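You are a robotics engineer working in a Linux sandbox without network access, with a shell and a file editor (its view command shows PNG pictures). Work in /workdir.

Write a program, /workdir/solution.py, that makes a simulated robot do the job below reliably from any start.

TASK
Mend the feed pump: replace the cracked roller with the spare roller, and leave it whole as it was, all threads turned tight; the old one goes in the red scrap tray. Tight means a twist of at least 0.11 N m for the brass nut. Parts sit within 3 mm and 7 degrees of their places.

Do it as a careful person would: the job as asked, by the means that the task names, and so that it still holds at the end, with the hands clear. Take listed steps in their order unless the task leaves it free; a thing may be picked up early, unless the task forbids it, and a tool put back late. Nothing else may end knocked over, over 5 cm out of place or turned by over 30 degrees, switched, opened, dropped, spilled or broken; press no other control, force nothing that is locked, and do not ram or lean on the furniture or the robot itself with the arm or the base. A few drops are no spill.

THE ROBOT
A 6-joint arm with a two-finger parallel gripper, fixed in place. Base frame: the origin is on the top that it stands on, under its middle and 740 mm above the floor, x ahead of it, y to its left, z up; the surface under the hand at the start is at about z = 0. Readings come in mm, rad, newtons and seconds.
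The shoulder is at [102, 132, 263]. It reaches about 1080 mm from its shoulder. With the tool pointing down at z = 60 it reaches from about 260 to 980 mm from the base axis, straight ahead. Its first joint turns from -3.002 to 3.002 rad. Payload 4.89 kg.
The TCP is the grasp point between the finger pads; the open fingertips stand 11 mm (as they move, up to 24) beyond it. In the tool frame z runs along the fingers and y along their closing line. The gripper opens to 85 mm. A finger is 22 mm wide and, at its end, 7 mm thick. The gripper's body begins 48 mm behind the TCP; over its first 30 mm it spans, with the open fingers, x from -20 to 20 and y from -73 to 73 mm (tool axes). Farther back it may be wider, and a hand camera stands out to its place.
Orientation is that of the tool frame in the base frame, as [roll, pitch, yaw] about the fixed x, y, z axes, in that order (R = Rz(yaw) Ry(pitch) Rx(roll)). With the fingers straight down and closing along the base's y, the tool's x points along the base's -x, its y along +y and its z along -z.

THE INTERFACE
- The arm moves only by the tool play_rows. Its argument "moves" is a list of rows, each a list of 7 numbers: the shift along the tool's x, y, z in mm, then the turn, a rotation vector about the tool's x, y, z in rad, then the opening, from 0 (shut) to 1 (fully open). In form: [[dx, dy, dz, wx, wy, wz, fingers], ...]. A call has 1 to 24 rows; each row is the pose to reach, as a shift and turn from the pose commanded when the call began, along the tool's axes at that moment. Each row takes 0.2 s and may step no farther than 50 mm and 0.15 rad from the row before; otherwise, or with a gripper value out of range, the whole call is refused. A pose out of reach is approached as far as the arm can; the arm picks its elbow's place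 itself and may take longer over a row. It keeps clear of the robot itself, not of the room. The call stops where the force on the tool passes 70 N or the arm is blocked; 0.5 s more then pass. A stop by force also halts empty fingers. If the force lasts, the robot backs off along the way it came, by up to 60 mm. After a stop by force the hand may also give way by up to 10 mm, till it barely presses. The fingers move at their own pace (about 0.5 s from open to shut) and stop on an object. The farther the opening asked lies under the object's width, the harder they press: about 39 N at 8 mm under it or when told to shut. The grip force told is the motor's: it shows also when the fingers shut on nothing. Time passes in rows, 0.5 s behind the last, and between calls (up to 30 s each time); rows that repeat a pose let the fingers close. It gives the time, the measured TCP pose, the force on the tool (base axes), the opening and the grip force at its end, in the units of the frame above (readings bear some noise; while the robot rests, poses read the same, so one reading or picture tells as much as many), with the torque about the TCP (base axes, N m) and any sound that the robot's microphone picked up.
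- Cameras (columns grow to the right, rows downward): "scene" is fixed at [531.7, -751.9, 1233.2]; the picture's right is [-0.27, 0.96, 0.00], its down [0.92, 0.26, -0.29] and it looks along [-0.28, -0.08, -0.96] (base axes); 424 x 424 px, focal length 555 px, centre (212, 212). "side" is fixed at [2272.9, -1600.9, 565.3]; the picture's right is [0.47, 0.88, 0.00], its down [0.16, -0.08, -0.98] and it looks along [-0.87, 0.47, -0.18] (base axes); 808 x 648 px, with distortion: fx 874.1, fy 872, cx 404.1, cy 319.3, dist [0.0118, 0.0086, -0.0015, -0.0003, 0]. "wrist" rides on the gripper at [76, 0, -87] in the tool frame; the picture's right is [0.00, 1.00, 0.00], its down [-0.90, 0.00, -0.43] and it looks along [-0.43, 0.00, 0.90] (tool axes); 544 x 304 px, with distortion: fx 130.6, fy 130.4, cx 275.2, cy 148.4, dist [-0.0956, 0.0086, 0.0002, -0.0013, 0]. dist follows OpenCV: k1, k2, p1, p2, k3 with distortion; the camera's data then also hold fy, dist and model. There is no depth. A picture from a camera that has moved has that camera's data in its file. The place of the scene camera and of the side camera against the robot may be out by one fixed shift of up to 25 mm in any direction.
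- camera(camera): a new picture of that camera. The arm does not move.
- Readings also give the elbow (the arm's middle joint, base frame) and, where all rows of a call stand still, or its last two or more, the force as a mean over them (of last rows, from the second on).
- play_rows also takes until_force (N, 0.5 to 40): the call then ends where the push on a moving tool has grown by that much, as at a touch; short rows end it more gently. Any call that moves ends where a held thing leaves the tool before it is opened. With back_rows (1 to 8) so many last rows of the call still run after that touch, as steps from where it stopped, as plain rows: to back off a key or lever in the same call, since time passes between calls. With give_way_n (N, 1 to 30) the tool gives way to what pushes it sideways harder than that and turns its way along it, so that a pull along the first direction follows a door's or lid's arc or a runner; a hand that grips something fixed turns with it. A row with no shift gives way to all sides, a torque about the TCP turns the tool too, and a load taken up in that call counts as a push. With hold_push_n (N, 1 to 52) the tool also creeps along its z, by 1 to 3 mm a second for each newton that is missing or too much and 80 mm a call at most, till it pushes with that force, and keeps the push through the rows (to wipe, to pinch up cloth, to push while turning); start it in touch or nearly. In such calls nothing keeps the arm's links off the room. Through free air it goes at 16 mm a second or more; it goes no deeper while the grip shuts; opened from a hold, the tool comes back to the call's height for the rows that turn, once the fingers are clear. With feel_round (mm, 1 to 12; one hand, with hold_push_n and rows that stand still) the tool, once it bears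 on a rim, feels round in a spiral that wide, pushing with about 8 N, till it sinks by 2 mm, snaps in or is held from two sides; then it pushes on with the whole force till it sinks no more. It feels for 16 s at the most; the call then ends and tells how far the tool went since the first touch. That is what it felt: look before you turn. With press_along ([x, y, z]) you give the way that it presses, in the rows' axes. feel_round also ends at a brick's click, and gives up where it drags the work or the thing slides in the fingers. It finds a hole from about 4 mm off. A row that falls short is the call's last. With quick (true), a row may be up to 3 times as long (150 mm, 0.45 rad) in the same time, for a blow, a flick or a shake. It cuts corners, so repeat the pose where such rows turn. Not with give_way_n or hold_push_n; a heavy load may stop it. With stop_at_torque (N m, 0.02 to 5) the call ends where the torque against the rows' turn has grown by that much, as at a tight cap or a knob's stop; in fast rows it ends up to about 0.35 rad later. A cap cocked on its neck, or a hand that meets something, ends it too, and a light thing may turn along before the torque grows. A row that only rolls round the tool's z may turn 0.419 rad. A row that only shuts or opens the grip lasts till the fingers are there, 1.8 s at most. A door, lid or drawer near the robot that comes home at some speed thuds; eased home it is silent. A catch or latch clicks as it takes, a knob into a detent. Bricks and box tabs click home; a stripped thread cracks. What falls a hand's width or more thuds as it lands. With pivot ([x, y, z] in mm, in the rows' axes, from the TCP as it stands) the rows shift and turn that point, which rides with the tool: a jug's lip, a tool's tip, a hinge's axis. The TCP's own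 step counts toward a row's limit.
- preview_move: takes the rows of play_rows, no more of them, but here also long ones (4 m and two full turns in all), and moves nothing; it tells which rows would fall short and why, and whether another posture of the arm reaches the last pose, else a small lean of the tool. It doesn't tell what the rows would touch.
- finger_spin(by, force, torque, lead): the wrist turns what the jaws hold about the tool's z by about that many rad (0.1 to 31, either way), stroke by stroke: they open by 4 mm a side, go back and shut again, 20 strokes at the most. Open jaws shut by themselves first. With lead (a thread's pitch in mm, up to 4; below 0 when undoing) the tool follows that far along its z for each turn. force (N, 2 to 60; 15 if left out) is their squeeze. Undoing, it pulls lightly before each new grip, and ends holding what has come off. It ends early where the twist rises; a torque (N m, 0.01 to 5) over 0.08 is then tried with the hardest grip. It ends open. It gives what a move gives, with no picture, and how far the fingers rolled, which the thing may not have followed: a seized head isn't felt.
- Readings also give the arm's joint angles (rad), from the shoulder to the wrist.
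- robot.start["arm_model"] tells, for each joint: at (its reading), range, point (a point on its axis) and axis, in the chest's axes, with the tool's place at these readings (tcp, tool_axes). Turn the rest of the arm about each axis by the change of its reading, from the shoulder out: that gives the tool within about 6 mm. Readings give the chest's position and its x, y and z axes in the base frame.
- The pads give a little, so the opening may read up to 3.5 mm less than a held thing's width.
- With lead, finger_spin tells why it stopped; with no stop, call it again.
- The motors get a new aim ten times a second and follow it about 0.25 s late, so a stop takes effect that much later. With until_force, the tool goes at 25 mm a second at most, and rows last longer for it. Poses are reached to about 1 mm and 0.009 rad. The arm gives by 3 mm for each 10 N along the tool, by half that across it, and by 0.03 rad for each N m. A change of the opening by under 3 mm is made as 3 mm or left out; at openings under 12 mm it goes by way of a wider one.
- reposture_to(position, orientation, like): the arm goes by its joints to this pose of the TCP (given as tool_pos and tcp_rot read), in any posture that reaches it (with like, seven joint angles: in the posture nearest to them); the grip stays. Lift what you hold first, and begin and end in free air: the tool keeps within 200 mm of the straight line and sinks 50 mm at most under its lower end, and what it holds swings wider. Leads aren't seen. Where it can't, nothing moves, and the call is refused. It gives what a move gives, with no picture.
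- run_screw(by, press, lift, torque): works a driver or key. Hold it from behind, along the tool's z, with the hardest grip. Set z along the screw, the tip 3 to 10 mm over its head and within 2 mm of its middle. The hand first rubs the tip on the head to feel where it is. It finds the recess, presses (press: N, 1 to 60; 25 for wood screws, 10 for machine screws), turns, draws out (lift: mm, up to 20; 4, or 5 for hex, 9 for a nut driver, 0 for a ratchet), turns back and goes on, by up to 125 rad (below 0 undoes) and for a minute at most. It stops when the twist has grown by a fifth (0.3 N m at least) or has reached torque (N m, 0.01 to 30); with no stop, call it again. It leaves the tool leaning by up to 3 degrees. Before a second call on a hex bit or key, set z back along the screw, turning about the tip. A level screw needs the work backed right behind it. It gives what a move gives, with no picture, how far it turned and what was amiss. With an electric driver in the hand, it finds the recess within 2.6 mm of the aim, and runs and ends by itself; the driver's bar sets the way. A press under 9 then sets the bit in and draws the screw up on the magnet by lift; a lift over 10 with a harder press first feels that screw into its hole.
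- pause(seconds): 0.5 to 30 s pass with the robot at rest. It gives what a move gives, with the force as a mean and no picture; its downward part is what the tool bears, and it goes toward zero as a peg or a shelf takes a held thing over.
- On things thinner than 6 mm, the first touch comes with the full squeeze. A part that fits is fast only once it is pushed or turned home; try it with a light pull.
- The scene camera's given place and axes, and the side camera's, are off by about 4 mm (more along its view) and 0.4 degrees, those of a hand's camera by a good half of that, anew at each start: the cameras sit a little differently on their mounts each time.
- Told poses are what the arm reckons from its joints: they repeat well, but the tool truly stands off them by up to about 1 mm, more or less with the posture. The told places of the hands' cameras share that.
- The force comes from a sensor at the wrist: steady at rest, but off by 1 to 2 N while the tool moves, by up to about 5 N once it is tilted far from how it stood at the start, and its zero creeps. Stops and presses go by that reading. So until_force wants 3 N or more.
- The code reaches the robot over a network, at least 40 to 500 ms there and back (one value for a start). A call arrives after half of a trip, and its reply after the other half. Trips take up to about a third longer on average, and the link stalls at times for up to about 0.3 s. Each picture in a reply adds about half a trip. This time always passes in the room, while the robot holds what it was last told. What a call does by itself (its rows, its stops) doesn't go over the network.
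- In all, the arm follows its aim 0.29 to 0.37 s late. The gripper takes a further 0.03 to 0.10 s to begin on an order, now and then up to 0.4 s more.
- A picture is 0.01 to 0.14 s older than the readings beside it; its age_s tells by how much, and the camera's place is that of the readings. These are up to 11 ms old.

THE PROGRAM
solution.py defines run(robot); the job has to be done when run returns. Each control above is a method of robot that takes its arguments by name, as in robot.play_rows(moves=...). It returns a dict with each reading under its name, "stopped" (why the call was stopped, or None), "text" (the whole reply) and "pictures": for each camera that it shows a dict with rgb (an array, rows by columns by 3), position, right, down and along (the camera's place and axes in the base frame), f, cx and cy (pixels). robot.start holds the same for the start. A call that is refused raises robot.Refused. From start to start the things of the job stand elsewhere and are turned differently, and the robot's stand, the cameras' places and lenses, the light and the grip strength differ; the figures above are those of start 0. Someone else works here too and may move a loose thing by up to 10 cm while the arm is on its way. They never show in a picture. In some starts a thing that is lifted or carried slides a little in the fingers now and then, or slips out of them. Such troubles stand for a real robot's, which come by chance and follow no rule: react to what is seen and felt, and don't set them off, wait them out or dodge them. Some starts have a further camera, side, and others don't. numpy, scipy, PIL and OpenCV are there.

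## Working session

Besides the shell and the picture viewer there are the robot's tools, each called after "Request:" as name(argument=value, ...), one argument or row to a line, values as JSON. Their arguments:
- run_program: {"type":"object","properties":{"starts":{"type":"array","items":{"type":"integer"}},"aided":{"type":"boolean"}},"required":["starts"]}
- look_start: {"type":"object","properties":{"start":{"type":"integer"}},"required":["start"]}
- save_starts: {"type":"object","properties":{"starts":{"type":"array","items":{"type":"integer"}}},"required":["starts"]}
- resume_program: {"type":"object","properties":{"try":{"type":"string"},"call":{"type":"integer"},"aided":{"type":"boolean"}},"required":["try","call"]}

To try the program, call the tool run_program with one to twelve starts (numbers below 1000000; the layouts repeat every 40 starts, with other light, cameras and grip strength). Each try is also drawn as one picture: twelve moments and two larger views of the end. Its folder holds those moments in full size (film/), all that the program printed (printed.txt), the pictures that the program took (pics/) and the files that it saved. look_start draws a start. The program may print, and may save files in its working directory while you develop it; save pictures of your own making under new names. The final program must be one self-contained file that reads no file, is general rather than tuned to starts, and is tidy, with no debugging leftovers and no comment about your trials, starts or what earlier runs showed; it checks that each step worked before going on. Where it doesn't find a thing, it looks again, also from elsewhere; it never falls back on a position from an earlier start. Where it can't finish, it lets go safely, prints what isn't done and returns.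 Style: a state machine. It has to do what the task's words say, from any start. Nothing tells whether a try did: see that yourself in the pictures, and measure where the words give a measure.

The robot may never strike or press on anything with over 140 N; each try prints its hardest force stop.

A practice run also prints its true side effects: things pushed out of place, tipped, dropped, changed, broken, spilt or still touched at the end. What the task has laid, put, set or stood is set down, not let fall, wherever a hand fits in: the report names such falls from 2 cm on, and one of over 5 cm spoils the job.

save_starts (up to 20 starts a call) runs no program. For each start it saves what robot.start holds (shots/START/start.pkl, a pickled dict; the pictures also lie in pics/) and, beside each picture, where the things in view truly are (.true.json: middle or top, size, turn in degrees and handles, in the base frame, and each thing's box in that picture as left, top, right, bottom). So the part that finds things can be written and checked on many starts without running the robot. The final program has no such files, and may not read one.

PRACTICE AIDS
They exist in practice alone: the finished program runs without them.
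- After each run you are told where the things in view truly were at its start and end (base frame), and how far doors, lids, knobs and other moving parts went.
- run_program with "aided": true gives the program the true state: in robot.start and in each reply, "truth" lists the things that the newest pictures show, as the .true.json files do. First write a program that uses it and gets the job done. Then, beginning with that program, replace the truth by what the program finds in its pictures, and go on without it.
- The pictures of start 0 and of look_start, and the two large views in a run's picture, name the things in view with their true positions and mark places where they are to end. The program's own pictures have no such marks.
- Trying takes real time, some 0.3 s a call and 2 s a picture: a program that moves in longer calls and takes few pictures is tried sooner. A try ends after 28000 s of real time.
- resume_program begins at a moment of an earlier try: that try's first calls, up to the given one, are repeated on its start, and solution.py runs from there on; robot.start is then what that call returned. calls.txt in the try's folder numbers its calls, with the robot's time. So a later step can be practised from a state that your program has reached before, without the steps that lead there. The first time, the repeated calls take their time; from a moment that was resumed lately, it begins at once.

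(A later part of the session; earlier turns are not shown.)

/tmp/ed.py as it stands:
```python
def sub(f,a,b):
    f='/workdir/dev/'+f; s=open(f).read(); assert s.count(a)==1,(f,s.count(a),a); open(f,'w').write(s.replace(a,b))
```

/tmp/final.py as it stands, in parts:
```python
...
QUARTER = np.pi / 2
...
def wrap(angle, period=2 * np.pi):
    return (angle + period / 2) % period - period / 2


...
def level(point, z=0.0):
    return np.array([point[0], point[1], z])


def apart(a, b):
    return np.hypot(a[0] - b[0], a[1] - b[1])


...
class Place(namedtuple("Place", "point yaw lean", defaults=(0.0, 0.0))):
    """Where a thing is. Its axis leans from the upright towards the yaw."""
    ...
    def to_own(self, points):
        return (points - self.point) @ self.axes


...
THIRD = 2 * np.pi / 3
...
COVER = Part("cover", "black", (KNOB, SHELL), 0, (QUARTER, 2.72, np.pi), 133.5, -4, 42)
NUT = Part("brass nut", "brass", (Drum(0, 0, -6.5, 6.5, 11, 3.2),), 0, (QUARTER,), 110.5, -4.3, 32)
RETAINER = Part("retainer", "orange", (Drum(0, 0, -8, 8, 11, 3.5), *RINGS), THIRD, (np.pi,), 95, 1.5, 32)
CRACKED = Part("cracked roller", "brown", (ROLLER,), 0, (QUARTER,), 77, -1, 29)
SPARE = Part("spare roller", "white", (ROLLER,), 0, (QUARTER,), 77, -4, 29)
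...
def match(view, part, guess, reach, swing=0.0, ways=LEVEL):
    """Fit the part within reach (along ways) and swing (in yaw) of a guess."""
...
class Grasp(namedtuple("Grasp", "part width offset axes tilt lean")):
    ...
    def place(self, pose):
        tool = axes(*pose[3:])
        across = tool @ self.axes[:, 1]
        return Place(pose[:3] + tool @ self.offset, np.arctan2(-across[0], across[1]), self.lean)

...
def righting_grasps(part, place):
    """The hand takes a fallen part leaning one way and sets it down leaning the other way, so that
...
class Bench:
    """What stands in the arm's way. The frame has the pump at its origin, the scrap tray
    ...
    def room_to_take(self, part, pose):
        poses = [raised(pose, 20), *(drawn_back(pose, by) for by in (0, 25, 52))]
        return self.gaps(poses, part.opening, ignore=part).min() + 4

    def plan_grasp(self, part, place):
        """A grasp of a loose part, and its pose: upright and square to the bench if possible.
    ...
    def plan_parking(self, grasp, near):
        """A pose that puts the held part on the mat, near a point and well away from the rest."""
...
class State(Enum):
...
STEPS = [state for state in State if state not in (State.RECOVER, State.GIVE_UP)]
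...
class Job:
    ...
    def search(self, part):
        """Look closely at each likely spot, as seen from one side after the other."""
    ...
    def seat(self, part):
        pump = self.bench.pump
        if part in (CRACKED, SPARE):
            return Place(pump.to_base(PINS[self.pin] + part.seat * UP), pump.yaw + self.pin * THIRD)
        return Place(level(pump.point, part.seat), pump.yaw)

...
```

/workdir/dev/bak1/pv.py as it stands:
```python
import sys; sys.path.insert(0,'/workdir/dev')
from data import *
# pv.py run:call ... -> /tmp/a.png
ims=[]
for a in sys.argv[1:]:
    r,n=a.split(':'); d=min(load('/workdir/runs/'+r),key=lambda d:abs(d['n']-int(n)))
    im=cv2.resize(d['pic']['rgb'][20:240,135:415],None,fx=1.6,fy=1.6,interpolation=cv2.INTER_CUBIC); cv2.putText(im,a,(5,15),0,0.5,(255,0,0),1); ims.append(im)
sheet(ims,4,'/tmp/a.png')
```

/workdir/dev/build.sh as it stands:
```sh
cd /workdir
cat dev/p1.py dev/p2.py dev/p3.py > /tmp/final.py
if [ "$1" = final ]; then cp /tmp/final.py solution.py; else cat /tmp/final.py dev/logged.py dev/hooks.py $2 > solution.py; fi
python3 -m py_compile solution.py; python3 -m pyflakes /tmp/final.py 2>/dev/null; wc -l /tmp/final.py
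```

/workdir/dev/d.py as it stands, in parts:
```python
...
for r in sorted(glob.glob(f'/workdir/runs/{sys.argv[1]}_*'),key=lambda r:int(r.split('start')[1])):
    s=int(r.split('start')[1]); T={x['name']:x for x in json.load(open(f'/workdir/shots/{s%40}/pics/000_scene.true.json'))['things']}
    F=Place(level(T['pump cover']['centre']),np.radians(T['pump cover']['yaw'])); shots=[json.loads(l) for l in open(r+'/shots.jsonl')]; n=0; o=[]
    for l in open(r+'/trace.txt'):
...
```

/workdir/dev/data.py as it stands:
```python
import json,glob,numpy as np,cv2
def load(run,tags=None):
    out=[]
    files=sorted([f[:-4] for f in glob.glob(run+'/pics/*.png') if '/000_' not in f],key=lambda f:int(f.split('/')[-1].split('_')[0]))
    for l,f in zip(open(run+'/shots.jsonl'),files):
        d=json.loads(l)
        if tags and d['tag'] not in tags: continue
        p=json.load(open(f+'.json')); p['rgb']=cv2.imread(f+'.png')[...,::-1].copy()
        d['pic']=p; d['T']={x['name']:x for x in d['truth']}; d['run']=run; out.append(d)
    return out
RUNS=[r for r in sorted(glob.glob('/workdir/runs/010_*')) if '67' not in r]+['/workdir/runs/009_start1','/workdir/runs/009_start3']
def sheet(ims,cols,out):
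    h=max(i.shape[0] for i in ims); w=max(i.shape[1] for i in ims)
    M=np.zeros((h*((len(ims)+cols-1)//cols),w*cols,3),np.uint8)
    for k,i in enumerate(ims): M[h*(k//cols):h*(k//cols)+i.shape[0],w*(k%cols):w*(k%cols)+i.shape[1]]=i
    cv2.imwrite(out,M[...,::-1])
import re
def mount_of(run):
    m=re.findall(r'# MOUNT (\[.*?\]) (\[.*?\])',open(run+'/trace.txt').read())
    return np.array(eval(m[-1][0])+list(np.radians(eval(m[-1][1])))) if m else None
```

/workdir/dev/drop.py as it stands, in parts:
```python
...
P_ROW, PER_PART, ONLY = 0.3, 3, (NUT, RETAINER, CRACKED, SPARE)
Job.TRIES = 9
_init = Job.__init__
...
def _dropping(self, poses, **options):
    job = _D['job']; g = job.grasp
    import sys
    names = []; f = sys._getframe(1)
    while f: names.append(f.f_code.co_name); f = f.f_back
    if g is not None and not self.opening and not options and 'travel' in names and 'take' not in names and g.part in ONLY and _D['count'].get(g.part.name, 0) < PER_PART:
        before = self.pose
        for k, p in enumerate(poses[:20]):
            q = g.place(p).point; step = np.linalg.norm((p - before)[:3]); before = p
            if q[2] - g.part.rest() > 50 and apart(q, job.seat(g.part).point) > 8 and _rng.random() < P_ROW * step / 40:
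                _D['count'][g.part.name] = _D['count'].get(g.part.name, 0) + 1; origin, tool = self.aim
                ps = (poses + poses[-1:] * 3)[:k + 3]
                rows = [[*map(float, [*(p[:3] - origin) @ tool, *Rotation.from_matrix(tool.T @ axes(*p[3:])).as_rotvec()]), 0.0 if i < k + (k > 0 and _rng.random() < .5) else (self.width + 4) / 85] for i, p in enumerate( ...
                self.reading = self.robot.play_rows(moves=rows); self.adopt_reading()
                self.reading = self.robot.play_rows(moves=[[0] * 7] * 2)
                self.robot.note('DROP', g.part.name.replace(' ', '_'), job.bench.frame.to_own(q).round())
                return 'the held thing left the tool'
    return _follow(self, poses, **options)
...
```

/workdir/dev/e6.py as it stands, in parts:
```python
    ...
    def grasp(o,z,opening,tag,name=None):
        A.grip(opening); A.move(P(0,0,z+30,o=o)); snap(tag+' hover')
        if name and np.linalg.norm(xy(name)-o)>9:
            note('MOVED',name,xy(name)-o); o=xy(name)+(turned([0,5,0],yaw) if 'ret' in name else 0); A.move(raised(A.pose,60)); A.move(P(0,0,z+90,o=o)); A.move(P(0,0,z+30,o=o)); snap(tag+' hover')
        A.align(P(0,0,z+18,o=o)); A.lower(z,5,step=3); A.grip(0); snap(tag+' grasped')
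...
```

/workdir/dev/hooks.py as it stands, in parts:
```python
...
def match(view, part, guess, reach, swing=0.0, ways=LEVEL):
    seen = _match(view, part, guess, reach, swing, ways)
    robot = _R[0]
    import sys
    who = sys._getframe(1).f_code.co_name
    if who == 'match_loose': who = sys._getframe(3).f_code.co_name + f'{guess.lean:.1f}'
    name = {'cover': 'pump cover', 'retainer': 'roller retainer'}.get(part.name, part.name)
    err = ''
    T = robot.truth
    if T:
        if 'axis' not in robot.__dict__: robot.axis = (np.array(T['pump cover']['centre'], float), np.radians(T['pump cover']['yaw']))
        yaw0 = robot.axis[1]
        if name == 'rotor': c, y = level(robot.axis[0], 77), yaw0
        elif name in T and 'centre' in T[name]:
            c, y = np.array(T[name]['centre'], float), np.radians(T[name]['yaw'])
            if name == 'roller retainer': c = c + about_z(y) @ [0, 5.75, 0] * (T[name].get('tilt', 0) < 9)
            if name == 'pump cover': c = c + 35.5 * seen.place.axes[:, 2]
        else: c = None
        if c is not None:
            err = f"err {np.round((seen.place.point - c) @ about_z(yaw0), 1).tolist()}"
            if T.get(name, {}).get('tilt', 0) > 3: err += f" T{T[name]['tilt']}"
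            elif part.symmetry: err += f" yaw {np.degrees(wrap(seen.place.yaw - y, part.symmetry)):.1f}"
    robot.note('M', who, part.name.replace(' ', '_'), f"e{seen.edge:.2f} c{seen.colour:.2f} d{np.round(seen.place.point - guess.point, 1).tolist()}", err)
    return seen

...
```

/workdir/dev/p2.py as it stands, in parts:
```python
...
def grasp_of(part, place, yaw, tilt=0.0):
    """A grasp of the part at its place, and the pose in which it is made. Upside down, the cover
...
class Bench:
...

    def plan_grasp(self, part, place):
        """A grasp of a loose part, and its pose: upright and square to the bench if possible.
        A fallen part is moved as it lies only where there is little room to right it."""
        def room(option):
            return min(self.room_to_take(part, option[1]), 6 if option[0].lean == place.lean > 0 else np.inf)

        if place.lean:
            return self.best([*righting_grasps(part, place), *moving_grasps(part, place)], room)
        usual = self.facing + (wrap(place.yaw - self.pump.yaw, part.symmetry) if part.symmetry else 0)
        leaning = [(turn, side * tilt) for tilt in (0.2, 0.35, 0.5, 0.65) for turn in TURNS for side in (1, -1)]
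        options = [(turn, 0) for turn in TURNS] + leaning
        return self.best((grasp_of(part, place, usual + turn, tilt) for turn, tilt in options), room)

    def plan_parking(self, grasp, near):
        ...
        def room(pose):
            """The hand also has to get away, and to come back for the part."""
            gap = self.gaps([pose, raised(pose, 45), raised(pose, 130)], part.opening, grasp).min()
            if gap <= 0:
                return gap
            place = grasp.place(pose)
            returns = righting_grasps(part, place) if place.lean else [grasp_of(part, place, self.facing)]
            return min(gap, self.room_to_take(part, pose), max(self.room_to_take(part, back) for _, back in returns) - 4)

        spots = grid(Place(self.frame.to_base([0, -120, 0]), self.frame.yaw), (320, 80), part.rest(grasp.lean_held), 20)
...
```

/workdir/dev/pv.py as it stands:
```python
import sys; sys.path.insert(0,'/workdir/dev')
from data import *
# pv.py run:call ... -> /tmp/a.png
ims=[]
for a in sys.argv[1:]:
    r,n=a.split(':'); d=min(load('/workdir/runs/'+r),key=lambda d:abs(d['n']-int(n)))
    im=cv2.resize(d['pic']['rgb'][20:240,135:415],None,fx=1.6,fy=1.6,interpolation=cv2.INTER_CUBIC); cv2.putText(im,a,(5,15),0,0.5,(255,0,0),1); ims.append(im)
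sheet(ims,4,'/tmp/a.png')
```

```bash
cd /workdir; grep -E "# M fit|TROUB" runs/020_start21/trace.txt | sed -n 9,22p | cut -c1-120; sed -i "s/if who == 'match_loose'/if who == 'fit'/; s/sys._getframe(3).f_code.co_name + f/sys._getframe(4).f_code.co_name + f/" dev/hooks.py; cat > /tmp/dbg.py <<'EOF'
exec(open('/tmp/final.py').read())
import json
np.set_printoptions(suppress=True,precision=2)
S=json.load(open('/workdir/runs/018_start21/state_190.json')); N={p.name:p for p in (COVER,NUT,RETAINER,CRACKED,SPARE)}
P=lambda p: Place(np.array(p[0]),p[1],QUARTER if p[2]==1 else p[2])
b=Bench(P(S['frame'])); b.pump,b.tray,b.card_foot=P(S['pump']),np.array(S['tray']),S['foot']; b.fitted={N[k] for k in S['fitted']}; b.loose={N[k]:P(v) for k,v in S['loose'].items()}
print({k.name:b.frame.to_own(v.point) for k,v in b.loose.items()},b.card_foot)
for yaw in np.arange(0,2.1,0.35):
    pl=b.loose[RETAINER]._replace(lean=np.pi,yaw=yaw) if RETAINER in b.loose else pl._replace(yaw=yaw)
    g,p=b.plan_grasp(RETAINER,pl); b.loose.pop(RETAINER,None); o=b.plan_parking(g,p); q=g.place(o)
    print(round(yaw,2),p[3:],g.lean,b.frame.to_own(q.point),round(wrap(q.yaw,THIRD),2),np.array([b.room_to_take(RETAINER,x) for _,x in righting_grasps(RETAINER,q)]).round())
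EOF
python3 /tmp/dbg.py
```

```text
   # M fit retainer e0.34 c0.94 d[-6.2, 2.5, 0.0] err [-1.3, 1.1, 0.0] yaw 0.4
   # M fit retainer e0.21 c0.76 d[-6.3, 2.1, 0.0] err [-1.4, 0.7, 0.0] yaw -0.6
   # M fit brass_nut e0.65 c1.00 d[-0.0, 0.0, 0.0] err [-0.8, 0.3, -0.5]
   # M fit brass_nut e0.29 c0.95 d[-2.1, 2.4, 0.0] err [-2.9, 2.7, 4.0]
   # M fit cover e0.66 c1.00 d[-0.1, -0.0, 0.0] err [-1.5, 1.0, 0.0]
   # M fit cover e0.09 c1.00 d[-2.9, -1.8, 0.0] err [-34.0, -20.9, 7.0]
   # M fit cover e0.16 c1.00 d[-5.9, -3.1, 0.0] err [-16.2, 9.5, 3.0]
   # M fit cover e0.13 c1.00 d[-2.1, 6.2, 0.0] err [-4.4, 6.9, 0.0]
{'cover': array([-300.22,  -40.56,   78.5 ]), 'brass nut': array([-102.66,  -37.27,    6.5 ]), 'retainer': array([-149.67,  -60.72,    8.  ]), 'cracked roller': array([261.72, -23.32,  14.  ])} 63.0
0.0 [0.52 0.  ] 3.141592653589793 [-180.  -40.    8.] 1.04 [-96. -96.  17. -96. -17. -96.]
0.35 [-1.22  0.  ] 3.141592653589793 [-180.  -40.    8.] 1.04 [-96. -96.  17. -96. -17. -96.]
0.7 [-0.87  0.  ] 3.141592653589793 [-180.  -40.    8.] 1.04 [-96. -96.  17. -96. -17. -96.]
1.05 [-0.52  0.  ] 3.141592653589793 [-180.  -40.    8.] 1.04 [-96. -96.  17. -96. -17. -96.]
1.4 [1.92 0.  ] 3.141592653589793 [-180.  -40.    8.] 1.04 [-96. -96.  17. -96. -17. -96.]
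1.75 [0.18 0.  ] 3.141592653589793 [-180.  -40.    8.] 1.04 [-96. -96.  17. -96. -17. -96.]
2.1 [0.53 0.  ] 3.141592653589793 [-180.  -40.    8.] 1.04 [-96. -96.  17. -96. -17. -96.]
```

```bash
cd /workdir; cat > /tmp/e5.py <<'EOF'
exec(open('/tmp/ed.py').read())
sub('p2.py','''    def plan_grasp(self, part, place):''','''    def room_to_return(self, part, place):
        """The room for taking a part up again, though it may have settled a little askew."""
        if not place.lean:
            return self.room_to_take(part, grasp_of(part, place, self.facing)[1])
        askew = [righting_grasps(part, place._replace(yaw=place.yaw + error)) for error in (-0.1, 0.1)]
        return min(max(self.room_to_take(part, pose) for _, pose in grasps) for grasps in askew)

    def plan_grasp(self, part, place):''')
sub('p2.py','''            place = grasp.place(pose)
            returns = righting_grasps(part, place) if place.lean else [grasp_of(part, place, self.facing)]
            return min(gap, self.room_to_take(part, pose), max(self.room_to_take(part, back) for _, back in returns) - 4)
''','''            return min(gap, self.room_to_take(part, pose), self.room_to_return(part, grasp.place(pose)) - 4)
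''')
sub('drop.py',"apart(q, job.seat(g.part).point) > 8 and","NEAR < apart(q, job.seat(g.part).point) < FAR and not g.tilt and")
sub('drop.py',"Job.TRIES = 9","Job.TRIES = 7; NEAR, FAR = 8, 999")
EOF
python3 /tmp/e5.py; (cat dev/drop.py; cat <<'EOF'
P_ROW, PER_PART, ONLY, NEAR, FAR = 0.45, 4, (COVER,), 40, 135
STEPS[:] = [State.SURVEY, State.CALIBRATE] + [State.REMOVE_COVER, State.FIT_COVER] * 3 + [State.WITHDRAW, State.DONE]
EOF
) > dev/dropcover.py; sh dev/build.sh dev dev/dropcover.py
```

```text
1332 /tmp/final.py
```

Request:
run_program(
  starts=[0,2,3,6,7,9,10,11],
  aided=true,
)

```text
start 0: the program ran to its end; ended at 275 s after 137 calls; force stops 0; side effects: none; picture: runs/021_start0/film.png
truly, at the start (base frame, mm): spare roller middle [64.0, -834.0, 10.0], turned -148.0 degrees; roller retainer middle [215.0, -766.0, 95.0], turned 0.0 degrees; brass nut middle [215.0, -760.0, 110.0], turned 0.0 degrees; pump cover middle [215.0, -760.0, 98.0], turned 0.0 degrees; cracked roller middle [215.0, -783.0, 77.0], turned 0.0 degrees; red scrap tray inside top [485.0, -765.0, 4.0], turned 0.0 degrees; thumb nut middle [447.0, -200.0, 8.0], turned 180.0 degrees
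truly, at the end (base frame, mm): spare roller middle [64.0, -834.0, 10.0], turned -148.0 degrees; roller retainer middle [215.0, -765.0, 95.0], turned 0.0 degrees; brass nut middle [215.0, -760.0, 110.0], turned 0.0 degrees; pump cover middle [417.0, -978.0, 51.0], turned 25.0 degrees; cracked roller middle [215.0, -783.0, 77.0], turned -3.0 degrees; red scrap tray inside top [485.0, -765.0, 4.0], turned 0.0 degrees; scrap tray middle [485.0, -765.0, 11.0], turned 0.0 degrees; feed pump middle [215.0, -766.0, 57.0], turned 0.0 degrees; fermenter leaflet middle [380.0, -564.0, 133.0], turned 180.0 degrees
Could not take the cover off: the arm stopped on its way (the held thing left the tool)
Could not press the cover home: the cover is no longer where it was seen
Could not press the cover home: the cover is no longer where it was seen
Could not press the cover home: the cover is no longer where it was seen
Could not press the cover home: the cover is no longer where it was seen
Could not press the cover home: there is no room for the arm
Could not press the cover home: the cover is no longer where it was seen
Could not press the cover home: the cover is no longer where it was seen
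Not done: press the cover home; take the cover off; press the cover home; take the cover off; press the cover home; take the hand clear

start 2: the program ran to its end; ended at 172 s after 113 calls; force stops 0; side effects: none; picture: runs/021_start2/film.png
truly, at the start (base frame, mm): spare roller middle [64.0, -795.0, 10.0], turned 118.0 degrees; pump roller middle [285.0, -698.0, 77.0], turned 0.0 degrees; pump roller middle [245.0, -698.0, 77.0], turned 0.0 degrees; roller retainer middle [265.0, -715.0, 95.0], turned 0.0 degrees; brass nut middle [265.0, -710.0, 110.0], turned 0.0 degrees; pump cover middle [265.0, -710.0, 98.0], turned 0.0 degrees; cracked roller middle [265.0, -733.0, 77.0], turned 0.0 degrees; red scrap tray inside top [535.0, -715.0, 4.0], turned 0.0 degrees; fermenter leaflet middle [430.0, -513.0, 133.0], turned 180.0 degrees; air sparger middle [126.0, -365.0, 71.0], turned 180.0 degrees; fermenter vessel middle [255.0, -250.0, 68.0], turned -180.0 degrees; harvest tube middle [103.0, -316.0, 63.0], turned -180.0 degrees; head plate middle [565.0, -295.0, 16.0], turned 180.0 degrees; acidity probe middle [79.0, -364.0, 61.0], turned 180.0 degrees; stirrer shaft middle [55.0, -316.0, 72.0], turned -180.0 degrees; feed pump middle [265.0, -716.0, 57.0], turned 0.0 degrees
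truly, at the end (base frame, mm): spare roller middle [64.0, -795.0, 10.0], turned 118.0 degrees; pump roller middle [285.0, -698.0, 77.0], turned 0.0 degrees; pump roller middle [245.0, -698.0, 77.0], turned 1.0 degrees; roller retainer middle [265.0, -715.0, 95.0], turned 0.0 degrees; brass nut middle [265.0, -710.0, 110.0], turned 0.0 degrees; pump cover middle [272.0, -1047.0, 51.0], turned 4.0 degrees; cracked roller middle [265.0, -733.0, 77.0], turned 0.0 degrees; red scrap tray inside top [535.0, -715.0, 4.0], turned 0.0 degrees; feed pump middle [265.0, -716.0, 57.0], turned 0.0 degrees; fermenter leaflet middle [430.0, -513.0, 133.0], turned 180.0 degrees; pump leaflet middle [-28.0, -534.0, 133.0], turned 0.0 degrees; scrap tray middle [535.0, -715.0, 11.0], turned 0.0 degrees; air sparger middle [126.0, -365.0, 71.0], turned 180.0 degrees; acidity probe middle [79.0, -364.0, 61.0], turned 180.0 degrees
Could not take the cover off: the arm stopped on its way (the held thing left the tool)
Could not free the hand and look round again: the fingers did not close on the cover
Could not free the hand and look round again: the fingers did not close on the cover
Could not free the hand and look round again: the fingers did not close on the cover
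Could not free the hand and look round again: the fingers did not close on the cover
Could not free the hand and look round again: the fingers did not close on the cover
Could not free the hand and look round again: the fingers did not close on the cover
Not done: take the cover off; press the cover home; take the cover off; press the cover home; take the cover off; press the cover home; take the hand clear

start 3: the program ran to its end; ended at 261 s after 139 calls; force stops 0; side effects: none; picture: runs/021_start3/film.png
truly, at the start (base frame, mm): spare roller middle [805.0, -43.0, 10.0], turned 43.0 degrees; pump roller middle [748.0, 185.0, 77.0], turned 90.0 degrees; pump roller middle [748.0, 145.0, 77.0], turned 90.0 degrees; roller retainer middle [766.0, 165.0, 95.0], turned 90.0 degrees; brass nut middle [760.0, 165.0, 110.0], turned 90.0 degrees; pump cover middle [760.0, 165.0, 98.0], turned 90.0 degrees; cracked roller middle [783.0, 165.0, 77.0], turned 90.0 degrees; red scrap tray inside top [765.0, 435.0, 4.0], turned 90.0 degrees; head plate middle [345.0, 465.0, 16.0], turned -90.0 degrees; thumb nut middle [200.0, 397.0, 8.0], turned -90.0 degrees; fermenter leaflet middle [564.0, 330.0, 133.0], turned -90.0 degrees; fermenter vessel middle [300.0, 155.0, 68.0], turned -90.0 degrees; impeller middle [172.0, 215.0, 9.0], turned -90.0 degrees
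truly, at the end (base frame, mm): spare roller middle [805.0, -43.0, 10.0], turned 43.0 degrees; pump roller middle [748.0, 185.0, 77.0], turned 90.0 degrees; pump roller middle [748.0, 145.0, 77.0], turned 90.0 degrees; roller retainer middle [766.0, 165.0, 95.0], turned 90.0 degrees; brass nut middle [760.0, 165.0, 110.0], turned 90.0 degrees; pump cover middle [971.0, 24.0, 43.0], turned 30.0 degrees; cracked roller middle [783.0, 165.0, 77.0], turned 90.0 degrees; red scrap tray inside top [765.0, 435.0, 4.0], turned 90.0 degrees; feed pump middle [766.0, 165.0, 57.0], turned 90.0 degrees; fermenter leaflet middle [564.0, 330.0, 133.0], turned -90.0 degrees; scrap tray middle [765.0, 435.0, 11.0], turned 90.0 degrees; pump leaflet middle [559.0, -126.0, 133.0], turned 87.0 degrees; air sparger middle [415.0, 26.0, 71.0], turned -90.0 degrees; acidity probe middle [414.0, -21.0, 61.0], turned -90.0 degrees; harvest tube middle [366.0, 3.0, 63.0], turned -90.0 degrees; oxygen probe middle [414.0, -69.0, 61.0], turned -90.0 degrees
Could not take the cover off: the arm stopped on its way (the held thing left the tool)
Could not free the hand and look round again: the fingers did not close on the cover
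Could not free the hand and look round again: the fingers did not close on the cover
Could not free the hand and look round again: the fingers did not close on the cover
Could not free the hand and look round again: the fingers did not close on the cover
Could not free the hand and look round again: the cover was not felt to touch down
Could not free the hand and look round again: the fingers did not close on the cover
Not done: take the cover off; press the cover home; take the cover off; press the cover home; take the cover off; press the cover home; take the hand clear

start 6: the program ran to its end; ended at 256 s after 135 calls; force stops 0; side effects: none; picture: runs/021_start6/film.png
truly, at the start (base frame, mm): spare roller middle [527.0, -645.0, 10.0], turned -78.0 degrees; pump roller middle [625.0, -434.0, 77.0], turned 45.0 degrees; pump roller middle [596.0, -462.0, 77.0], turned 45.0 degrees; roller retainer middle [623.0, -460.0, 95.0], turned 45.0 degrees; brass nut middle [619.0, -456.0, 110.0], turned 45.0 degrees; pump cover middle [619.0, -456.0, 98.0], turned 45.0 degrees; cracked roller middle [635.0, -472.0, 77.0], turned 45.0 degrees; red scrap tray inside top [813.0, -269.0, 4.0], turned 45.0 degrees; fermenter leaflet middle [597.0, -201.0, 133.0], turned -135.0 degrees; air sparger middle [277.0, -311.0, 71.0], turned -135.0 degrees; fermenter vessel middle [286.0, -138.0, 68.0], turned -135.0 degrees; harvest tube middle [225.0, -292.0, 63.0], turned -135.0 degrees; acidity probe middle [242.0, -343.0, 61.0], turned -135.0 degrees; head plate middle [537.0, 49.0, 16.0], turned -135.0 degrees; impeller middle [238.0, -5.0, 9.0], turned -135.0 degrees; stirrer shaft middle [192.0, -326.0, 72.0], turned -135.0 degrees
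truly, at the end (base frame, mm): spare roller middle [527.0, -645.0, 10.0], turned -78.0 degrees; pump roller middle [625.0, -434.0, 77.0], turned 45.0 degrees; pump roller middle [596.0, -462.0, 77.0], turned 45.0 degrees; roller retainer middle [622.0, -460.0, 95.0], turned 45.0 degrees; brass nut middle [619.0, -456.0, 110.0], turned 45.0 degrees; pump cover middle [679.0, -695.0, 43.0], turned -7.0 degrees; cracked roller middle [635.0, -472.0, 77.0], turned 45.0 degrees; red scrap tray inside top [813.0, -269.0, 4.0], turned 45.0 degrees; feed pump middle [623.0, -460.0, 57.0], turned 45.0 degrees; fermenter leaflet middle [597.0, -201.0, 133.0], turned -135.0 degrees; pump leaflet middle [280.0, -525.0, 133.0], turned 41.0 degrees; scrap tray middle [813.0, -269.0, 11.0], turned 45.0 degrees; air sparger middle [277.0, -311.0, 71.0], turned -135.0 degrees; acidity probe middle [242.0, -343.0, 61.0], turned -135.0 degrees
Could not take the cover off: the arm stopped on its way (the held thing left the tool)
Could not press the cover home: there is no room for the arm
Could not free the hand and look round again: the fingers did not close on the cover
Could not free the hand and look round again: the fingers did not close on the cover
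Could not free the hand and look round again: the arm stopped on its way (the held thing left the tool)
Could not free the hand and look round again: the arm stopped on its way (the held thing left the tool)
Could not free the hand and look round again: the cover was not felt to touch down
Could not free the hand and look round again: the fingers did not close on the cover
Not done: press the cover home; take the cover off; press the cover home; take the cover off; press the cover home; take the hand clear

start 7: the program ran to its end; ended at 176 s after 117 calls; force stops 0; side effects: none; picture: runs/021_start7/film.png
truly, at the start (base frame, mm): spare roller middle [47.0, -860.0, 10.0], turned -165.0 degrees; pump roller middle [185.0, -749.0, 77.0], turned 0.0 degrees; pump roller middle [145.0, -749.0, 77.0], turned 0.0 degrees; roller retainer middle [165.0, -766.0, 95.0], turned 0.0 degrees; brass nut middle [165.0, -760.0, 110.0], turned 0.0 degrees; pump cover middle [165.0, -760.0, 98.0], turned 0.0 degrees; cracked roller middle [165.0, -783.0, 77.0], turned 0.0 degrees; red scrap tray inside top [435.0, -765.0, 4.0], turned 0.0 degrees; air sparger middle [26.0, -415.0, 71.0], turned 180.0 degrees; acidity probe middle [-21.0, -414.0, 61.0], turned 180.0 degrees; harvest tube middle [3.0, -366.0, 63.0], turned -180.0 degrees; pump leaflet middle [-117.0, -572.0, 133.0], turned -4.0 degrees; oxygen probe middle [-69.0, -414.0, 61.0], turned 180.0 degrees; stirrer shaft middle [-45.0, -366.0, 72.0], turned -180.0 degrees; temperature probe middle [-117.0, -414.0, 61.0], turned 180.0 degrees; exhaust condenser middle [-93.0, -366.0, 54.0], turned -180.0 degrees
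truly, at the end (base frame, mm): spare roller middle [47.0, -860.0, 10.0], turned -165.0 degrees; pump roller middle [185.0, -749.0, 77.0], turned 0.0 degrees; pump roller middle [145.0, -748.0, 77.0], turned 0.0 degrees; roller retainer middle [165.0, -766.0, 95.0], turned 0.0 degrees; brass nut middle [165.0, -760.0, 110.0], turned 0.0 degrees; pump cover middle [-253.0, -698.0, 51.0], turned 114.0 degrees; cracked roller middle [165.0, -783.0, 77.0], turned -1.0 degrees; red scrap tray inside top [435.0, -765.0, 4.0], turned 0.0 degrees; feed pump middle [165.0, -766.0, 57.0], turned 0.0 degrees; fermenter leaflet middle [330.0, -564.0, 133.0], turned 180.0 degrees; pump leaflet middle [-117.0, -572.0, 133.0], turned -4.0 degrees; scrap tray middle [435.0, -765.0, 11.0], turned 0.0 degrees; air sparger middle [26.0, -415.0, 71.0], turned 180.0 degrees; acidity probe middle [-21.0, -414.0, 61.0], turned 180.0 degrees; harvest tube middle [3.0, -366.0, 63.0], turned -180.0 degrees
Could not take the cover off: the arm stopped on its way (the held thing left the tool)
Could not free the hand and look round again: the arm stopped on its way (the held thing left the tool)
Could not free the hand and look round again: there is no room for the arm
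Could not free the hand and look round again: the fingers did not close on the cover
Could not free the hand and look round again: the fingers did not close on the cover
Could not free the hand and look round again: the fingers did not close on the cover
Could not free the hand and look round again: the fingers did not close on the cover
Not done: take the cover off; press the cover home; take the cover off; press the cover home; take the cover off; press the cover home; take the hand clear

start 9: the program ran to its end; ended at 603 s after 386 calls; force stops 0; side effects: none; picture: runs/021_start9/film.png
truly, at the start (base frame, mm): spare roller middle [116.0, -835.0, 10.0], turned 58.0 degrees; pump roller middle [235.0, -749.0, 77.0], turned 0.0 degrees; pump roller middle [195.0, -749.0, 77.0], turned 0.0 degrees; roller retainer middle [215.0, -766.0, 95.0], turned 0.0 degrees; brass nut middle [215.0, -760.0, 110.0], turned 0.0 degrees; pump cover middle [215.0, -760.0, 98.0], turned 0.0 degrees; cracked roller middle [215.0, -783.0, 77.0], turned 0.0 degrees; red scrap tray inside top [485.0, -765.0, 4.0], turned 0.0 degrees; fermenter leaflet middle [380.0, -564.0, 133.0], turned 180.0 degrees; head plate middle [515.0, -345.0, 16.0], turned 180.0 degrees; fermenter vessel middle [205.0, -300.0, 68.0], turned -180.0 degrees; air sparger middle [76.0, -415.0, 71.0], turned 180.0 degrees; thumb nut middle [447.0, -200.0, 8.0], turned 180.0 degrees; harvest tube middle [53.0, -366.0, 63.0], turned -180.0 degrees; feed pump middle [215.0, -766.0, 57.0], turned 0.0 degrees; scrap tray middle [485.0, -765.0, 11.0], turned 0.0 degrees
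truly, at the end (base frame, mm): spare roller middle [136.0, -848.0, 10.0], turned 40.0 degrees; pump roller middle [235.0, -748.0, 77.0], turned 0.0 degrees; pump roller middle [196.0, -747.0, 77.0], turned 0.0 degrees; roller retainer middle [216.0, -764.0, 95.0], turned 0.0 degrees; brass nut middle [215.0, -759.0, 110.0], turned 0.0 degrees; pump cover middle [215.0, -759.0, 98.0], turned 164.0 degrees; cracked roller middle [215.0, -782.0, 77.0], turned -2.0 degrees; red scrap tray inside top [485.0, -765.0, 4.0], turned 0.0 degrees; feed pump middle [215.0, -765.0, 57.0], turned 0.0 degrees; fermenter leaflet middle [380.0, -564.0, 133.0], turned 180.0 degrees; scrap tray middle [485.0, -765.0, 11.0], turned 0.0 degrees; pump leaflet middle [-65.0, -577.0, 133.0], turned 1.0 degrees
Could not press the cover home: the arm stopped on its way (the held thing left the tool)
Could not press the cover home: the arm stopped on its way (stopped in row 2: the held thing left the tool; the commanded pose is now the measured one)
Could not press the cover home: the arm stopped on its way (the held thing left the tool)
Could not press the cover home: the arm stopped on its way (the held thing left the tool)
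Could not press the cover home: the arm stopped on its way (stopped in row 1: the held thing left the tool; the commanded pose is now the measured one)
Could not press the cover home: the arm stopped on its way (the held thing left the tool)
Could not press the cover home: the cover does not go into its seat
The pump is mended.

start 10: the program ran to its end; ended at 440 s after 241 calls; force stops 0; side effects: none; picture: runs/021_start10/film.png
truly, at the start (base frame, mm): spare roller middle [505.0, -660.0, 10.0], turned 170.0 degrees; pump roller middle [589.0, -469.0, 77.0], turned 45.0 degrees; pump roller middle [561.0, -497.0, 77.0], turned 45.0 degrees; roller retainer middle [587.0, -496.0, 95.0], turned 45.0 degrees; brass nut middle [583.0, -492.0, 110.0], turned 45.0 degrees; pump cover middle [583.0, -492.0, 98.0], turned 45.0 degrees; cracked roller middle [600.0, -508.0, 77.0], turned 45.0 degrees; red scrap tray inside top [778.0, -304.0, 4.0], turned 45.0 degrees; air sparger middle [241.0, -346.0, 71.0], turned -135.0 degrees; harvest tube middle [190.0, -327.0, 63.0], turned -135.0 degrees; acidity probe middle [207.0, -378.0, 61.0], turned -135.0 degrees; oxygen probe middle [173.0, -412.0, 61.0], turned -135.0 degrees; stirrer shaft middle [156.0, -361.0, 72.0], turned -135.0 degrees; temperature probe middle [139.0, -446.0, 61.0], turned -135.0 degrees; exhaust condenser middle [122.0, -395.0, 54.0], turned -135.0 degrees; probe holder middle [173.0, -378.0, 18.0], turned -135.0 degrees
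truly, at the end (base frame, mm): spare roller middle [505.0, -660.0, 10.0], turned 170.0 degrees; pump roller middle [589.0, -469.0, 77.0], turned 45.0 degrees; pump roller middle [561.0, -497.0, 77.0], turned 45.0 degrees; roller retainer middle [587.0, -495.0, 95.0], turned 45.0 degrees; brass nut middle [583.0, -492.0, 110.0], turned 45.0 degrees; pump cover middle [361.0, -751.0, 43.0], turned 89.0 degrees; cracked roller middle [599.0, -508.0, 77.0], turned 45.0 degrees; red scrap tray inside top [778.0, -304.0, 4.0], turned 45.0 degrees; feed pump middle [588.0, -496.0, 57.0], turned 45.0 degrees; fermenter leaflet middle [561.0, -236.0, 133.0], turned -135.0 degrees; pump leaflet middle [272.0, -608.0, 133.0], turned 45.0 degrees; scrap tray middle [778.0, -304.0, 11.0], turned 45.0 degrees; air sparger middle [241.0, -346.0, 71.0], turned -135.0 degrees; acidity probe middle [207.0, -378.0, 61.0], turned -135.0 degrees
Could not take the cover off: the arm stopped on its way (the held thing left the tool)
Could not press the cover home: the fingers met something on their way to the cover
Could not press the cover home: the fingers met something on their way to the cover
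Could not press the cover home: the fingers met something on their way to the cover
Could not press the cover home: the fingers met something on their way to the cover
Could not press the cover home: the fingers did not close on the cover
Could not free the hand and look round again: the fingers did not close on the cover
Could not free the hand and look round again: the fingers did not close on the cover
Not done: press the cover home; take the cover off; press the cover home; take the cover off; press the cover home; take the hand clear

start 11: the program ran to its end; ended at 198 s after 107 calls; force stops 0; side effects: none; picture: runs/021_start11/film.png
truly, at the start (base frame, mm): spare roller middle [100.0, -896.0, 10.0], turned 149.0 degrees; pump roller middle [185.0, -749.0, 77.0], turned 0.0 degrees; pump roller middle [145.0, -749.0, 77.0], turned 0.0 degrees; roller retainer middle [165.0, -766.0, 95.0], turned 0.0 degrees; brass nut middle [165.0, -760.0, 110.0], turned 0.0 degrees; pump cover middle [165.0, -760.0, 98.0], turned 0.0 degrees; cracked roller middle [165.0, -783.0, 77.0], turned 0.0 degrees; red scrap tray inside top [435.0, -765.0, 4.0], turned 0.0 degrees; pump leaflet middle [-137.0, -593.0, 133.0], turned 3.0 degrees
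truly, at the end (base frame, mm): spare roller middle [100.0, -896.0, 10.0], turned 149.0 degrees; pump roller middle [185.0, -749.0, 77.0], turned 0.0 degrees; pump roller middle [145.0, -749.0, 77.0], turned 0.0 degrees; roller retainer middle [165.0, -766.0, 95.0], turned 0.0 degrees; brass nut middle [165.0, -760.0, 110.0], turned 0.0 degrees; pump cover middle [-203.0, -941.0, 43.0], turned -96.0 degrees; cracked roller middle [165.0, -783.0, 77.0], turned 0.0 degrees; red scrap tray inside top [435.0, -765.0, 4.0], turned 0.0 degrees; pump leaflet middle [-137.0, -591.0, 133.0], turned 3.0 degrees; feed pump middle [165.0, -766.0, 57.0], turned 0.0 degrees
Could not take the cover off: the arm stopped on its way (the held thing left the tool)
Could not press the cover home: there is no room for the arm
Could not press the cover home: there is no room for the arm
Could not press the cover home: there is no room for the arm
Could not press the cover home: there is no room for the arm
Could not press the cover home: there is no room for the arm
Could not press the cover home: there is no room for the arm
Could not press the cover home: there is no room for the arm
Not done: press the cover home; take the cover off; press the cover home; take the cover off; press the cover home; take the hand clear
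```

```bash
cd /workdir; cat > dev/k.py <<'EOF'
"""k.py run [from] [to]: compact story of the fits, troubles and the truth of one part"""
import sys,re,json,numpy as np
exec(open('/tmp/final.py').read())
r='/workdir/runs/'+sys.argv[1]; name=sys.argv[2]; a=int(sys.argv[3]) if len(sys.argv)>3 else 0; b=int(sys.argv[4]) if len(sys.argv)>4 else 9999
s=int(r.split('start')[1]); T={x['name']:x for x in json.load(open(f'/workdir/shots/{s%40}/pics/000_scene.true.json'))['things']}
F=Place(level(T['pump cover']['centre']),np.radians(T['pump cover']['yaw'])); shots={d['n']:d for d in map(json.loads,open(r+'/shots.jsonl'))}; n=0; line=''; on=False; last=None
I=lambda p:str(F.to_own(np.array(p,float)).round().astype(int).tolist()).replace(' ','')
for l in open(r+'/trace.txt'):
    m=re.match(r'(\d+) ',l)
    if m: n=int(m.group(1))
    on|='DROP' in l or 'left the' in l or a>0
    if not on or not a<=n<=b: continue
    if ' PIC ' in l:
        t=[x for x in shots[n]['truth'] if name in x['name']]; now=t and f"{I(t[0]['centre'])}t{t[0].get('tilt')}"
        line+=f"\n{n} h{I(shots[n]['tool_pos'])} {now if now!=last else ''}"; last=now
    elif '# M ' in l:
        w=l.split(); line+=f" {w[2][-3:]}:{w[4][2:]}/{w[5][1:] if w[5][1]=='1' else w[5][2:]}"
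    elif 'TROUBLE' in l or 'DROP' in l: line+=f' <{n} {l.strip()[2:].replace("TROUBLE the ","")[:34]}>'
    elif '> pick_up' in l or '> set_down' in l: line+=' '+l.split()[2][:4].upper()
    elif m and 'stopped' in l: line+=f" ({n} {'slip' if 'left the' in l else 'touch'} {I(eval(re.search(r' p(\[.*?\])',l).group(1)))})"
print(s,line)
EOF
for s in 0 2 3 6; do python3 dev/k.py 021_start$s cover | head -9 | cut -c1-200; done
```

```text
0  <42 DROP cover [-30.0, -70.0, 198.0]> <42 arm stopped on its way (the held t>
45 h[-4,-56,340] [202,-218,51]t90
47 h[-2,-75,212]  eat:.25/.30
49 h[-3,-55,340] 
51 h[135,-61,159]  0.0:.07/.56 1.6:.13/.44 2.7:.06/.58 3.1:.07/.35
53 h[113,-86,159]  0.0:.13/.97 1.6:.30/.67 2.7:.11/1.00 3.1:.10/.74
55 h[-2,-75,156]  ght:.59/1.00
57 h[114,-86,124]  0.0:.24/.81 1.6:.25/.65 2.7:.10/.95 3.1:.11/.83 PICK
60 h[187,-151,132]  ake:.07/.62 <60 cover is no longer where it was se>
2  <40 DROP cover [2.0, -70.0, 210.0]> <40 arm stopped on its way (the held t>
43 h[-2,-55,340] [7,-337,51]t89
45 h[-2,-73,213]  eat:.25/.41
47 h[-2,-56,340] 
49 h[-25,-88,226]  0.0:.25/.84 1.6:.11/.88 2.7:.16/.81 3.1:.15/.87 PICK <54 fingers did not close on the cover>
58 h[-2,-56,339] 
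60 h[-23,-88,191]  0.0:.21/.83 1.6:.11/.80 2.7:.16/.82 3.1:.19/.93 PICK <65 fingers did not close on the cover>
69 h[-2,-56,340] 
71 h[-23,-90,191]  0.0:.28/.71 1.6:.18/.84 2.7:.13/.87 3.1:.16/.93 PICK <76 fingers did not close on the cover>
3  <42 DROP cover [-68.0, -70.0, 186.0]> <42 arm stopped on its way (the held t>
45 h[-3,-61,341] [-139,-174,43]t156
47 h[-1,-75,213]  eat:.24/.36
49 h[-4,-61,340] 
51 h[-152,-185,159]  0.0:.27/.00 1.6:.16/.00 2.7:.27/.00 3.1:.13/.00
53 h[-138,-166,160]  0.0:.30/.00 1.6:.16/.10 2.7:.25/.13 3.1:.19/.00
55 h[150,-138,158]  0.0:.07/.00 1.6:.13/.00 2.7:.12/.00 3.1:.10/.00
57 h[-128,-191,159]  0.0:.31/.00 1.6:.20/.00 2.7:.22/.00 3.1:.20/.00
59 h[-194,-108,220] 
6  <41 DROP cover [-70.0, -70.0, 186.0]> <41 arm stopped on its way (the held t>
44 h[-3,-62,340] [-127,-212,43]t156
46 h[-5,-74,212]  eat:.22/.40
48 h[-3,-62,340] 
50 h[164,-142,158]  0.0:.15/.00 1.6:.09/.00 2.7:.09/.00 3.1:.09/.00
52 h[-32,-14,158]  0.0:.07/.89 1.6:.11/.56 2.7:.11/.91 3.1:.09/.88
54 h[-5,-14,158]  0.0:.11/.94 1.6:.20/.88 2.7:.12/.92 3.1:.09/.92
56 h[-5,-74,155]  ght:.57/1.00
58 h[-6,-6,163]  0.0:.11/.93 1.6:.14/.89 2.7:.10/.93 3.1:.08/.96
```

```bash
cd /workdir; for s in 7 10 11; do python3 dev/k.py 021_start$s cover | head -10 | cut -c1-200; done;  python3 dev/k.py 021_start9 cover | cut -c1-200 | grep -E "DROP|slip|PICK|0\.0:" | head -30
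```

```text
7  <40 DROP cover [-68.0, -13.0, 210.0]> <40 arm stopped on its way (the held t>
43 h[-1,-55,341] [-24,-1,113]t20
45 h[1,-74,214]  eat:.21/.41
47 h[-2,-55,340] 
49 h[-40,-90,213]  0.0:.33/1.00 1.6:.13/1.00 2.7:.15/1.00 3.1:.11/1.00 PICK (55 touch [-36,-7,166]) SET_ <59 DROP cover [-70.0, -15.0, 173.0]> <59 arm stopped on its way (the held t>
62 h[-1,-54,339] [-418,62,51]t90
64 h[0,-75,213]  eat:.26/.33
66 h[-1,-55,340] 
68 h[-1,-51,226]  0.0:.19/.71 1.6:.11/.89 2.7:.20/.86 3.1:.17/.98 PICK <68 TROUBLE there is no room for the a>
70 h[-1,-54,340] 
10  <40 DROP cover [3.0, -70.0, 210.0]> <40 arm stopped on its way (the held t>
43 h[-2,-56,340] [-4,-205,43]t156
45 h[-3,-75,213]  eat:.15/.34
47 h[-2,-56,340] 
49 h[168,-134,158]  0.0:.08/.00 1.6:.07/.00 2.7:.07/.00 3.1:.08/.00
52 h[80,-160,157]  0.0:.16/.81 1.6:.09/.95 2.7:.19/.96 3.1:.21/.89
54 h[-4,-75,155]  ght:.54/1.00
56 h[84,-162,123]  0.0:.11/.82 1.6:.08/.93 2.7:.21/.86 3.1:.17/.98 PICK SET_ (69 touch [-321,24,94])
74 h[-323,-108,124] [-335,-25,43]t156 0.0:.09/.72 1.6:.06/.85 2.7:.18/.66 3.1:.15/.94
76 h[-2,-54,340] 
11  <41 DROP cover [-60.0, -12.0, 210.0]> <41 arm stopped on its way (the held t>
44 h[-5,-56,340] [-368,-181,43]t156
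46 h[-1,-74,213]  eat:.26/.25
48 h[-6,-56,340] 
50 h[-252,-120,159]  0.0:.15/.20 1.6:.17/.05 2.7:.07/.20 3.1:.10/.01
52 h[-226,-106,158]  0.0:.11/.00 1.6:.10/.00 2.7:.09/.00 3.1:.08/.00
54 h[-284,-90,158]  0.0:.13/.77 1.6:.09/.78 2.7:.27/.70 3.1:.11/.77
56 h[-1,-73,156]  ght:.58/1.00
58 h[-284,-90,124]  0.0:.10/.69 1.6:.10/.73 2.7:.22/.92 3.1:.13/.69 PICK <58 TROUBLE there is no room for the a>
60 h[-4,-57,338] 
9  <111 DROP cover [-67.0, -9.0, 210.0]> <111 arm stopped on its way (the held t>
121 h[-361,-54,158]  0.0:.10/.18 1.6:.08/.22 2.7:.10/.23 3.1:.08/.15
123 h[-324,-55,158]  0.0:.15/.83 1.6:.25/.95 2.7:.18/.89 3.1:.15/1.00
127 h[-322,-56,163]  0.0:.14/.85 1.6:.26/.94 2.7:.18/.85 3.1:.14/1.00 PICK SET_ (142 touch [-239,-39,113])
147 h[-242,-113,123] [-173,-49,43]t0 0.0:.11/.00 1.6:.11/.00 2.7:.09/.00 3.1:.07/.00
151 h[-189,-128,159]  0.0:.54/1.00 1.6:.11/.80 2.7:.09/1.00 3.1:.06/.99 PICK
154 h[-174,-48,130]  ake:.28/1.00 (159 slip [-174,-48,119]) <159 arm stopped on its way (stopped in>
168 h[-189,-128,158]  0.0:.53/1.00 1.6:.11/.87 2.7:.11/1.00 3.1:.10/.96
172 h[-175,-125,123]  0.0:.36/1.00 1.6:.08/1.00 2.7:.12/1.00 3.1:.13/1.00 PICK
175 h[-174,-48,130]  ake:.28/1.00 <182 DROP cover [-107.0, -32.0, 165.0]> <182 arm stopped on its way (the held t>
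191 h[-153,-116,158]  0.0:.10/.00 1.6:.13/.00 2.7:.08/.23 3.1:.08/.00
193 h[-136,-110,158]  0.0:.48/1.00 1.6:.11/.97 2.7:.13/.99 3.1:.13/1.00
197 h[-125,-107,123]  0.0:.35/1.00 1.6:.09/1.00 2.7:.13/1.00 3.1:.13/1.00 PICK
200 h[-125,-30,130]  ake:.31/1.00 <206 DROP cover [-123.0, -33.0, 165.0]> <206 arm stopped on its way (the held t>
215 h[-147,-110,158]  0.0:.02/.42 1.6:.07/.21 2.7:.06/.46 3.1:.05/.10
217 h[-135,-106,158]  0.0:.45/1.00 1.6:.11/.90 2.7:.15/.99 3.1:.12/1.00
221 h[-122,-103,124]  0.0:.34/1.00 1.6:.09/1.00 2.7:.14/.96 3.1:.13/1.00 PICK
262 h[-302,-114,123] [-302,-38,43]t0 0.0:.36/1.00 1.6:.06/1.00 2.7:.14/1.00 3.1:.13/1.00
266 h[-303,-114,124]  0.0:.36/1.00 1.6:.06/1.00 2.7:.13/1.00 3.1:.12/1.00 PICK
269 h[-302,-38,130]  ake:.24/1.00 (275 slip [-299,-38,118]) <275 arm stopped on its way (stopped in>
284 h[-341,-105,158]  0.0:.02/.39 1.6:.09/.29 2.7:.04/.52 3.1:.09/.00
286 h[-298,-23,158]  0.0:.09/.03 1.6:.10/.10 2.7:.06/.13 3.1:.05/.09
288 h[-315,-100,158]  0.0:.37/1.00 1.6:.11/1.00 2.7:.18/.89 3.1:.12/.85
292 h[-317,-101,124]  0.0:.32/1.00 1.6:.11/1.00 2.7:.16/1.00 3.1:.10/.99 PICK
295 h[-317,-62,130]  ake:.27/1.00 <303 DROP cover [-125.0, -26.0, 210.0]> <303 arm stopped on its way (the held t>
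312 h[-173,-110,159]  0.0:.55/1.00 1.6:.10/.80 2.7:.14/.99 3.1:.09/.97
316 h[-158,-106,124]  0.0:.36/1.00 1.6:.08/.97 2.7:.13/1.00 3.1:.13/1.00 PICK
362 h[-303,-113,123]  0.0:.38/1.00 1.6:.07/1.00 2.7:.14/1.00 3.1:.13/1.00
366 h[-302,-113,124]  0.0:.32/1.00 1.6:.07/1.00 2.7:.14/1.00 3.1:.13/1.00 PICK
```

```bash
cd /workdir; cat > dev/slips.py <<'EOF'
import glob,re,json,numpy as np,sys
exec(open('/tmp/final.py').read())
for r in sorted(glob.glob('/workdir/runs/0[1-9]*')):
    if int(r.split('/')[-1][:3])<int(sys.argv[1]): continue
    try: L=open(r+'/trace.txt').read().split('\n')
    except: continue
    s=int(r.split('start')[1]); T={x['name']:x for x in json.load(open(f'/workdir/shots/{s%40}/pics/000_scene.true.json'))['things']}
    F=Place(level(T['pump cover']['centre']),np.radians(T['pump cover']['yaw'])); state=''
    for l in L:
        if '# STATE' in l: state=l.split()[2]
        if re.match(r'\d+ ',l) and 'left the tool' in l:
            p=eval(re.search(r' p(\[.*?\])',l).group(1)); print(r.split('/')[-1].replace('start',''),state,F.to_own(np.array(p)).round().astype(int).tolist(),end='; ')
EOF
python3 dev/slips.py 10; python3 dev/pv.py 021_start2:49 021_start3:53 021_start6:54 021_start10:56 021_start11:58 021_start0:57 021_start9:127 021_start7:49
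```

```text
010_44  [1, -86, 159]; 013_28 fit_cover [40, -41, 231]; 013_33 scrap_roller [0, -23, 129]; 013_8 fit_roller [-53, 6, 167]; 015_100 remove_cover [0, -1, 170]; 015_100 remove_cover [0, -1, 230]; 015_103 scrap_roller [217, -39, 153]; 015_104 remove_cover [-298, -37, 118]; 015_106 remove_retainer [-38, -137, 54]; 019_1027 fit_roller [-1, -23, 185]; 019_1034 remove_nut [-1, 0, 167]; 021_9 fit_cover [-174, -48, 119]; 021_9 fit_cover [-299, -38, 118]; 
```

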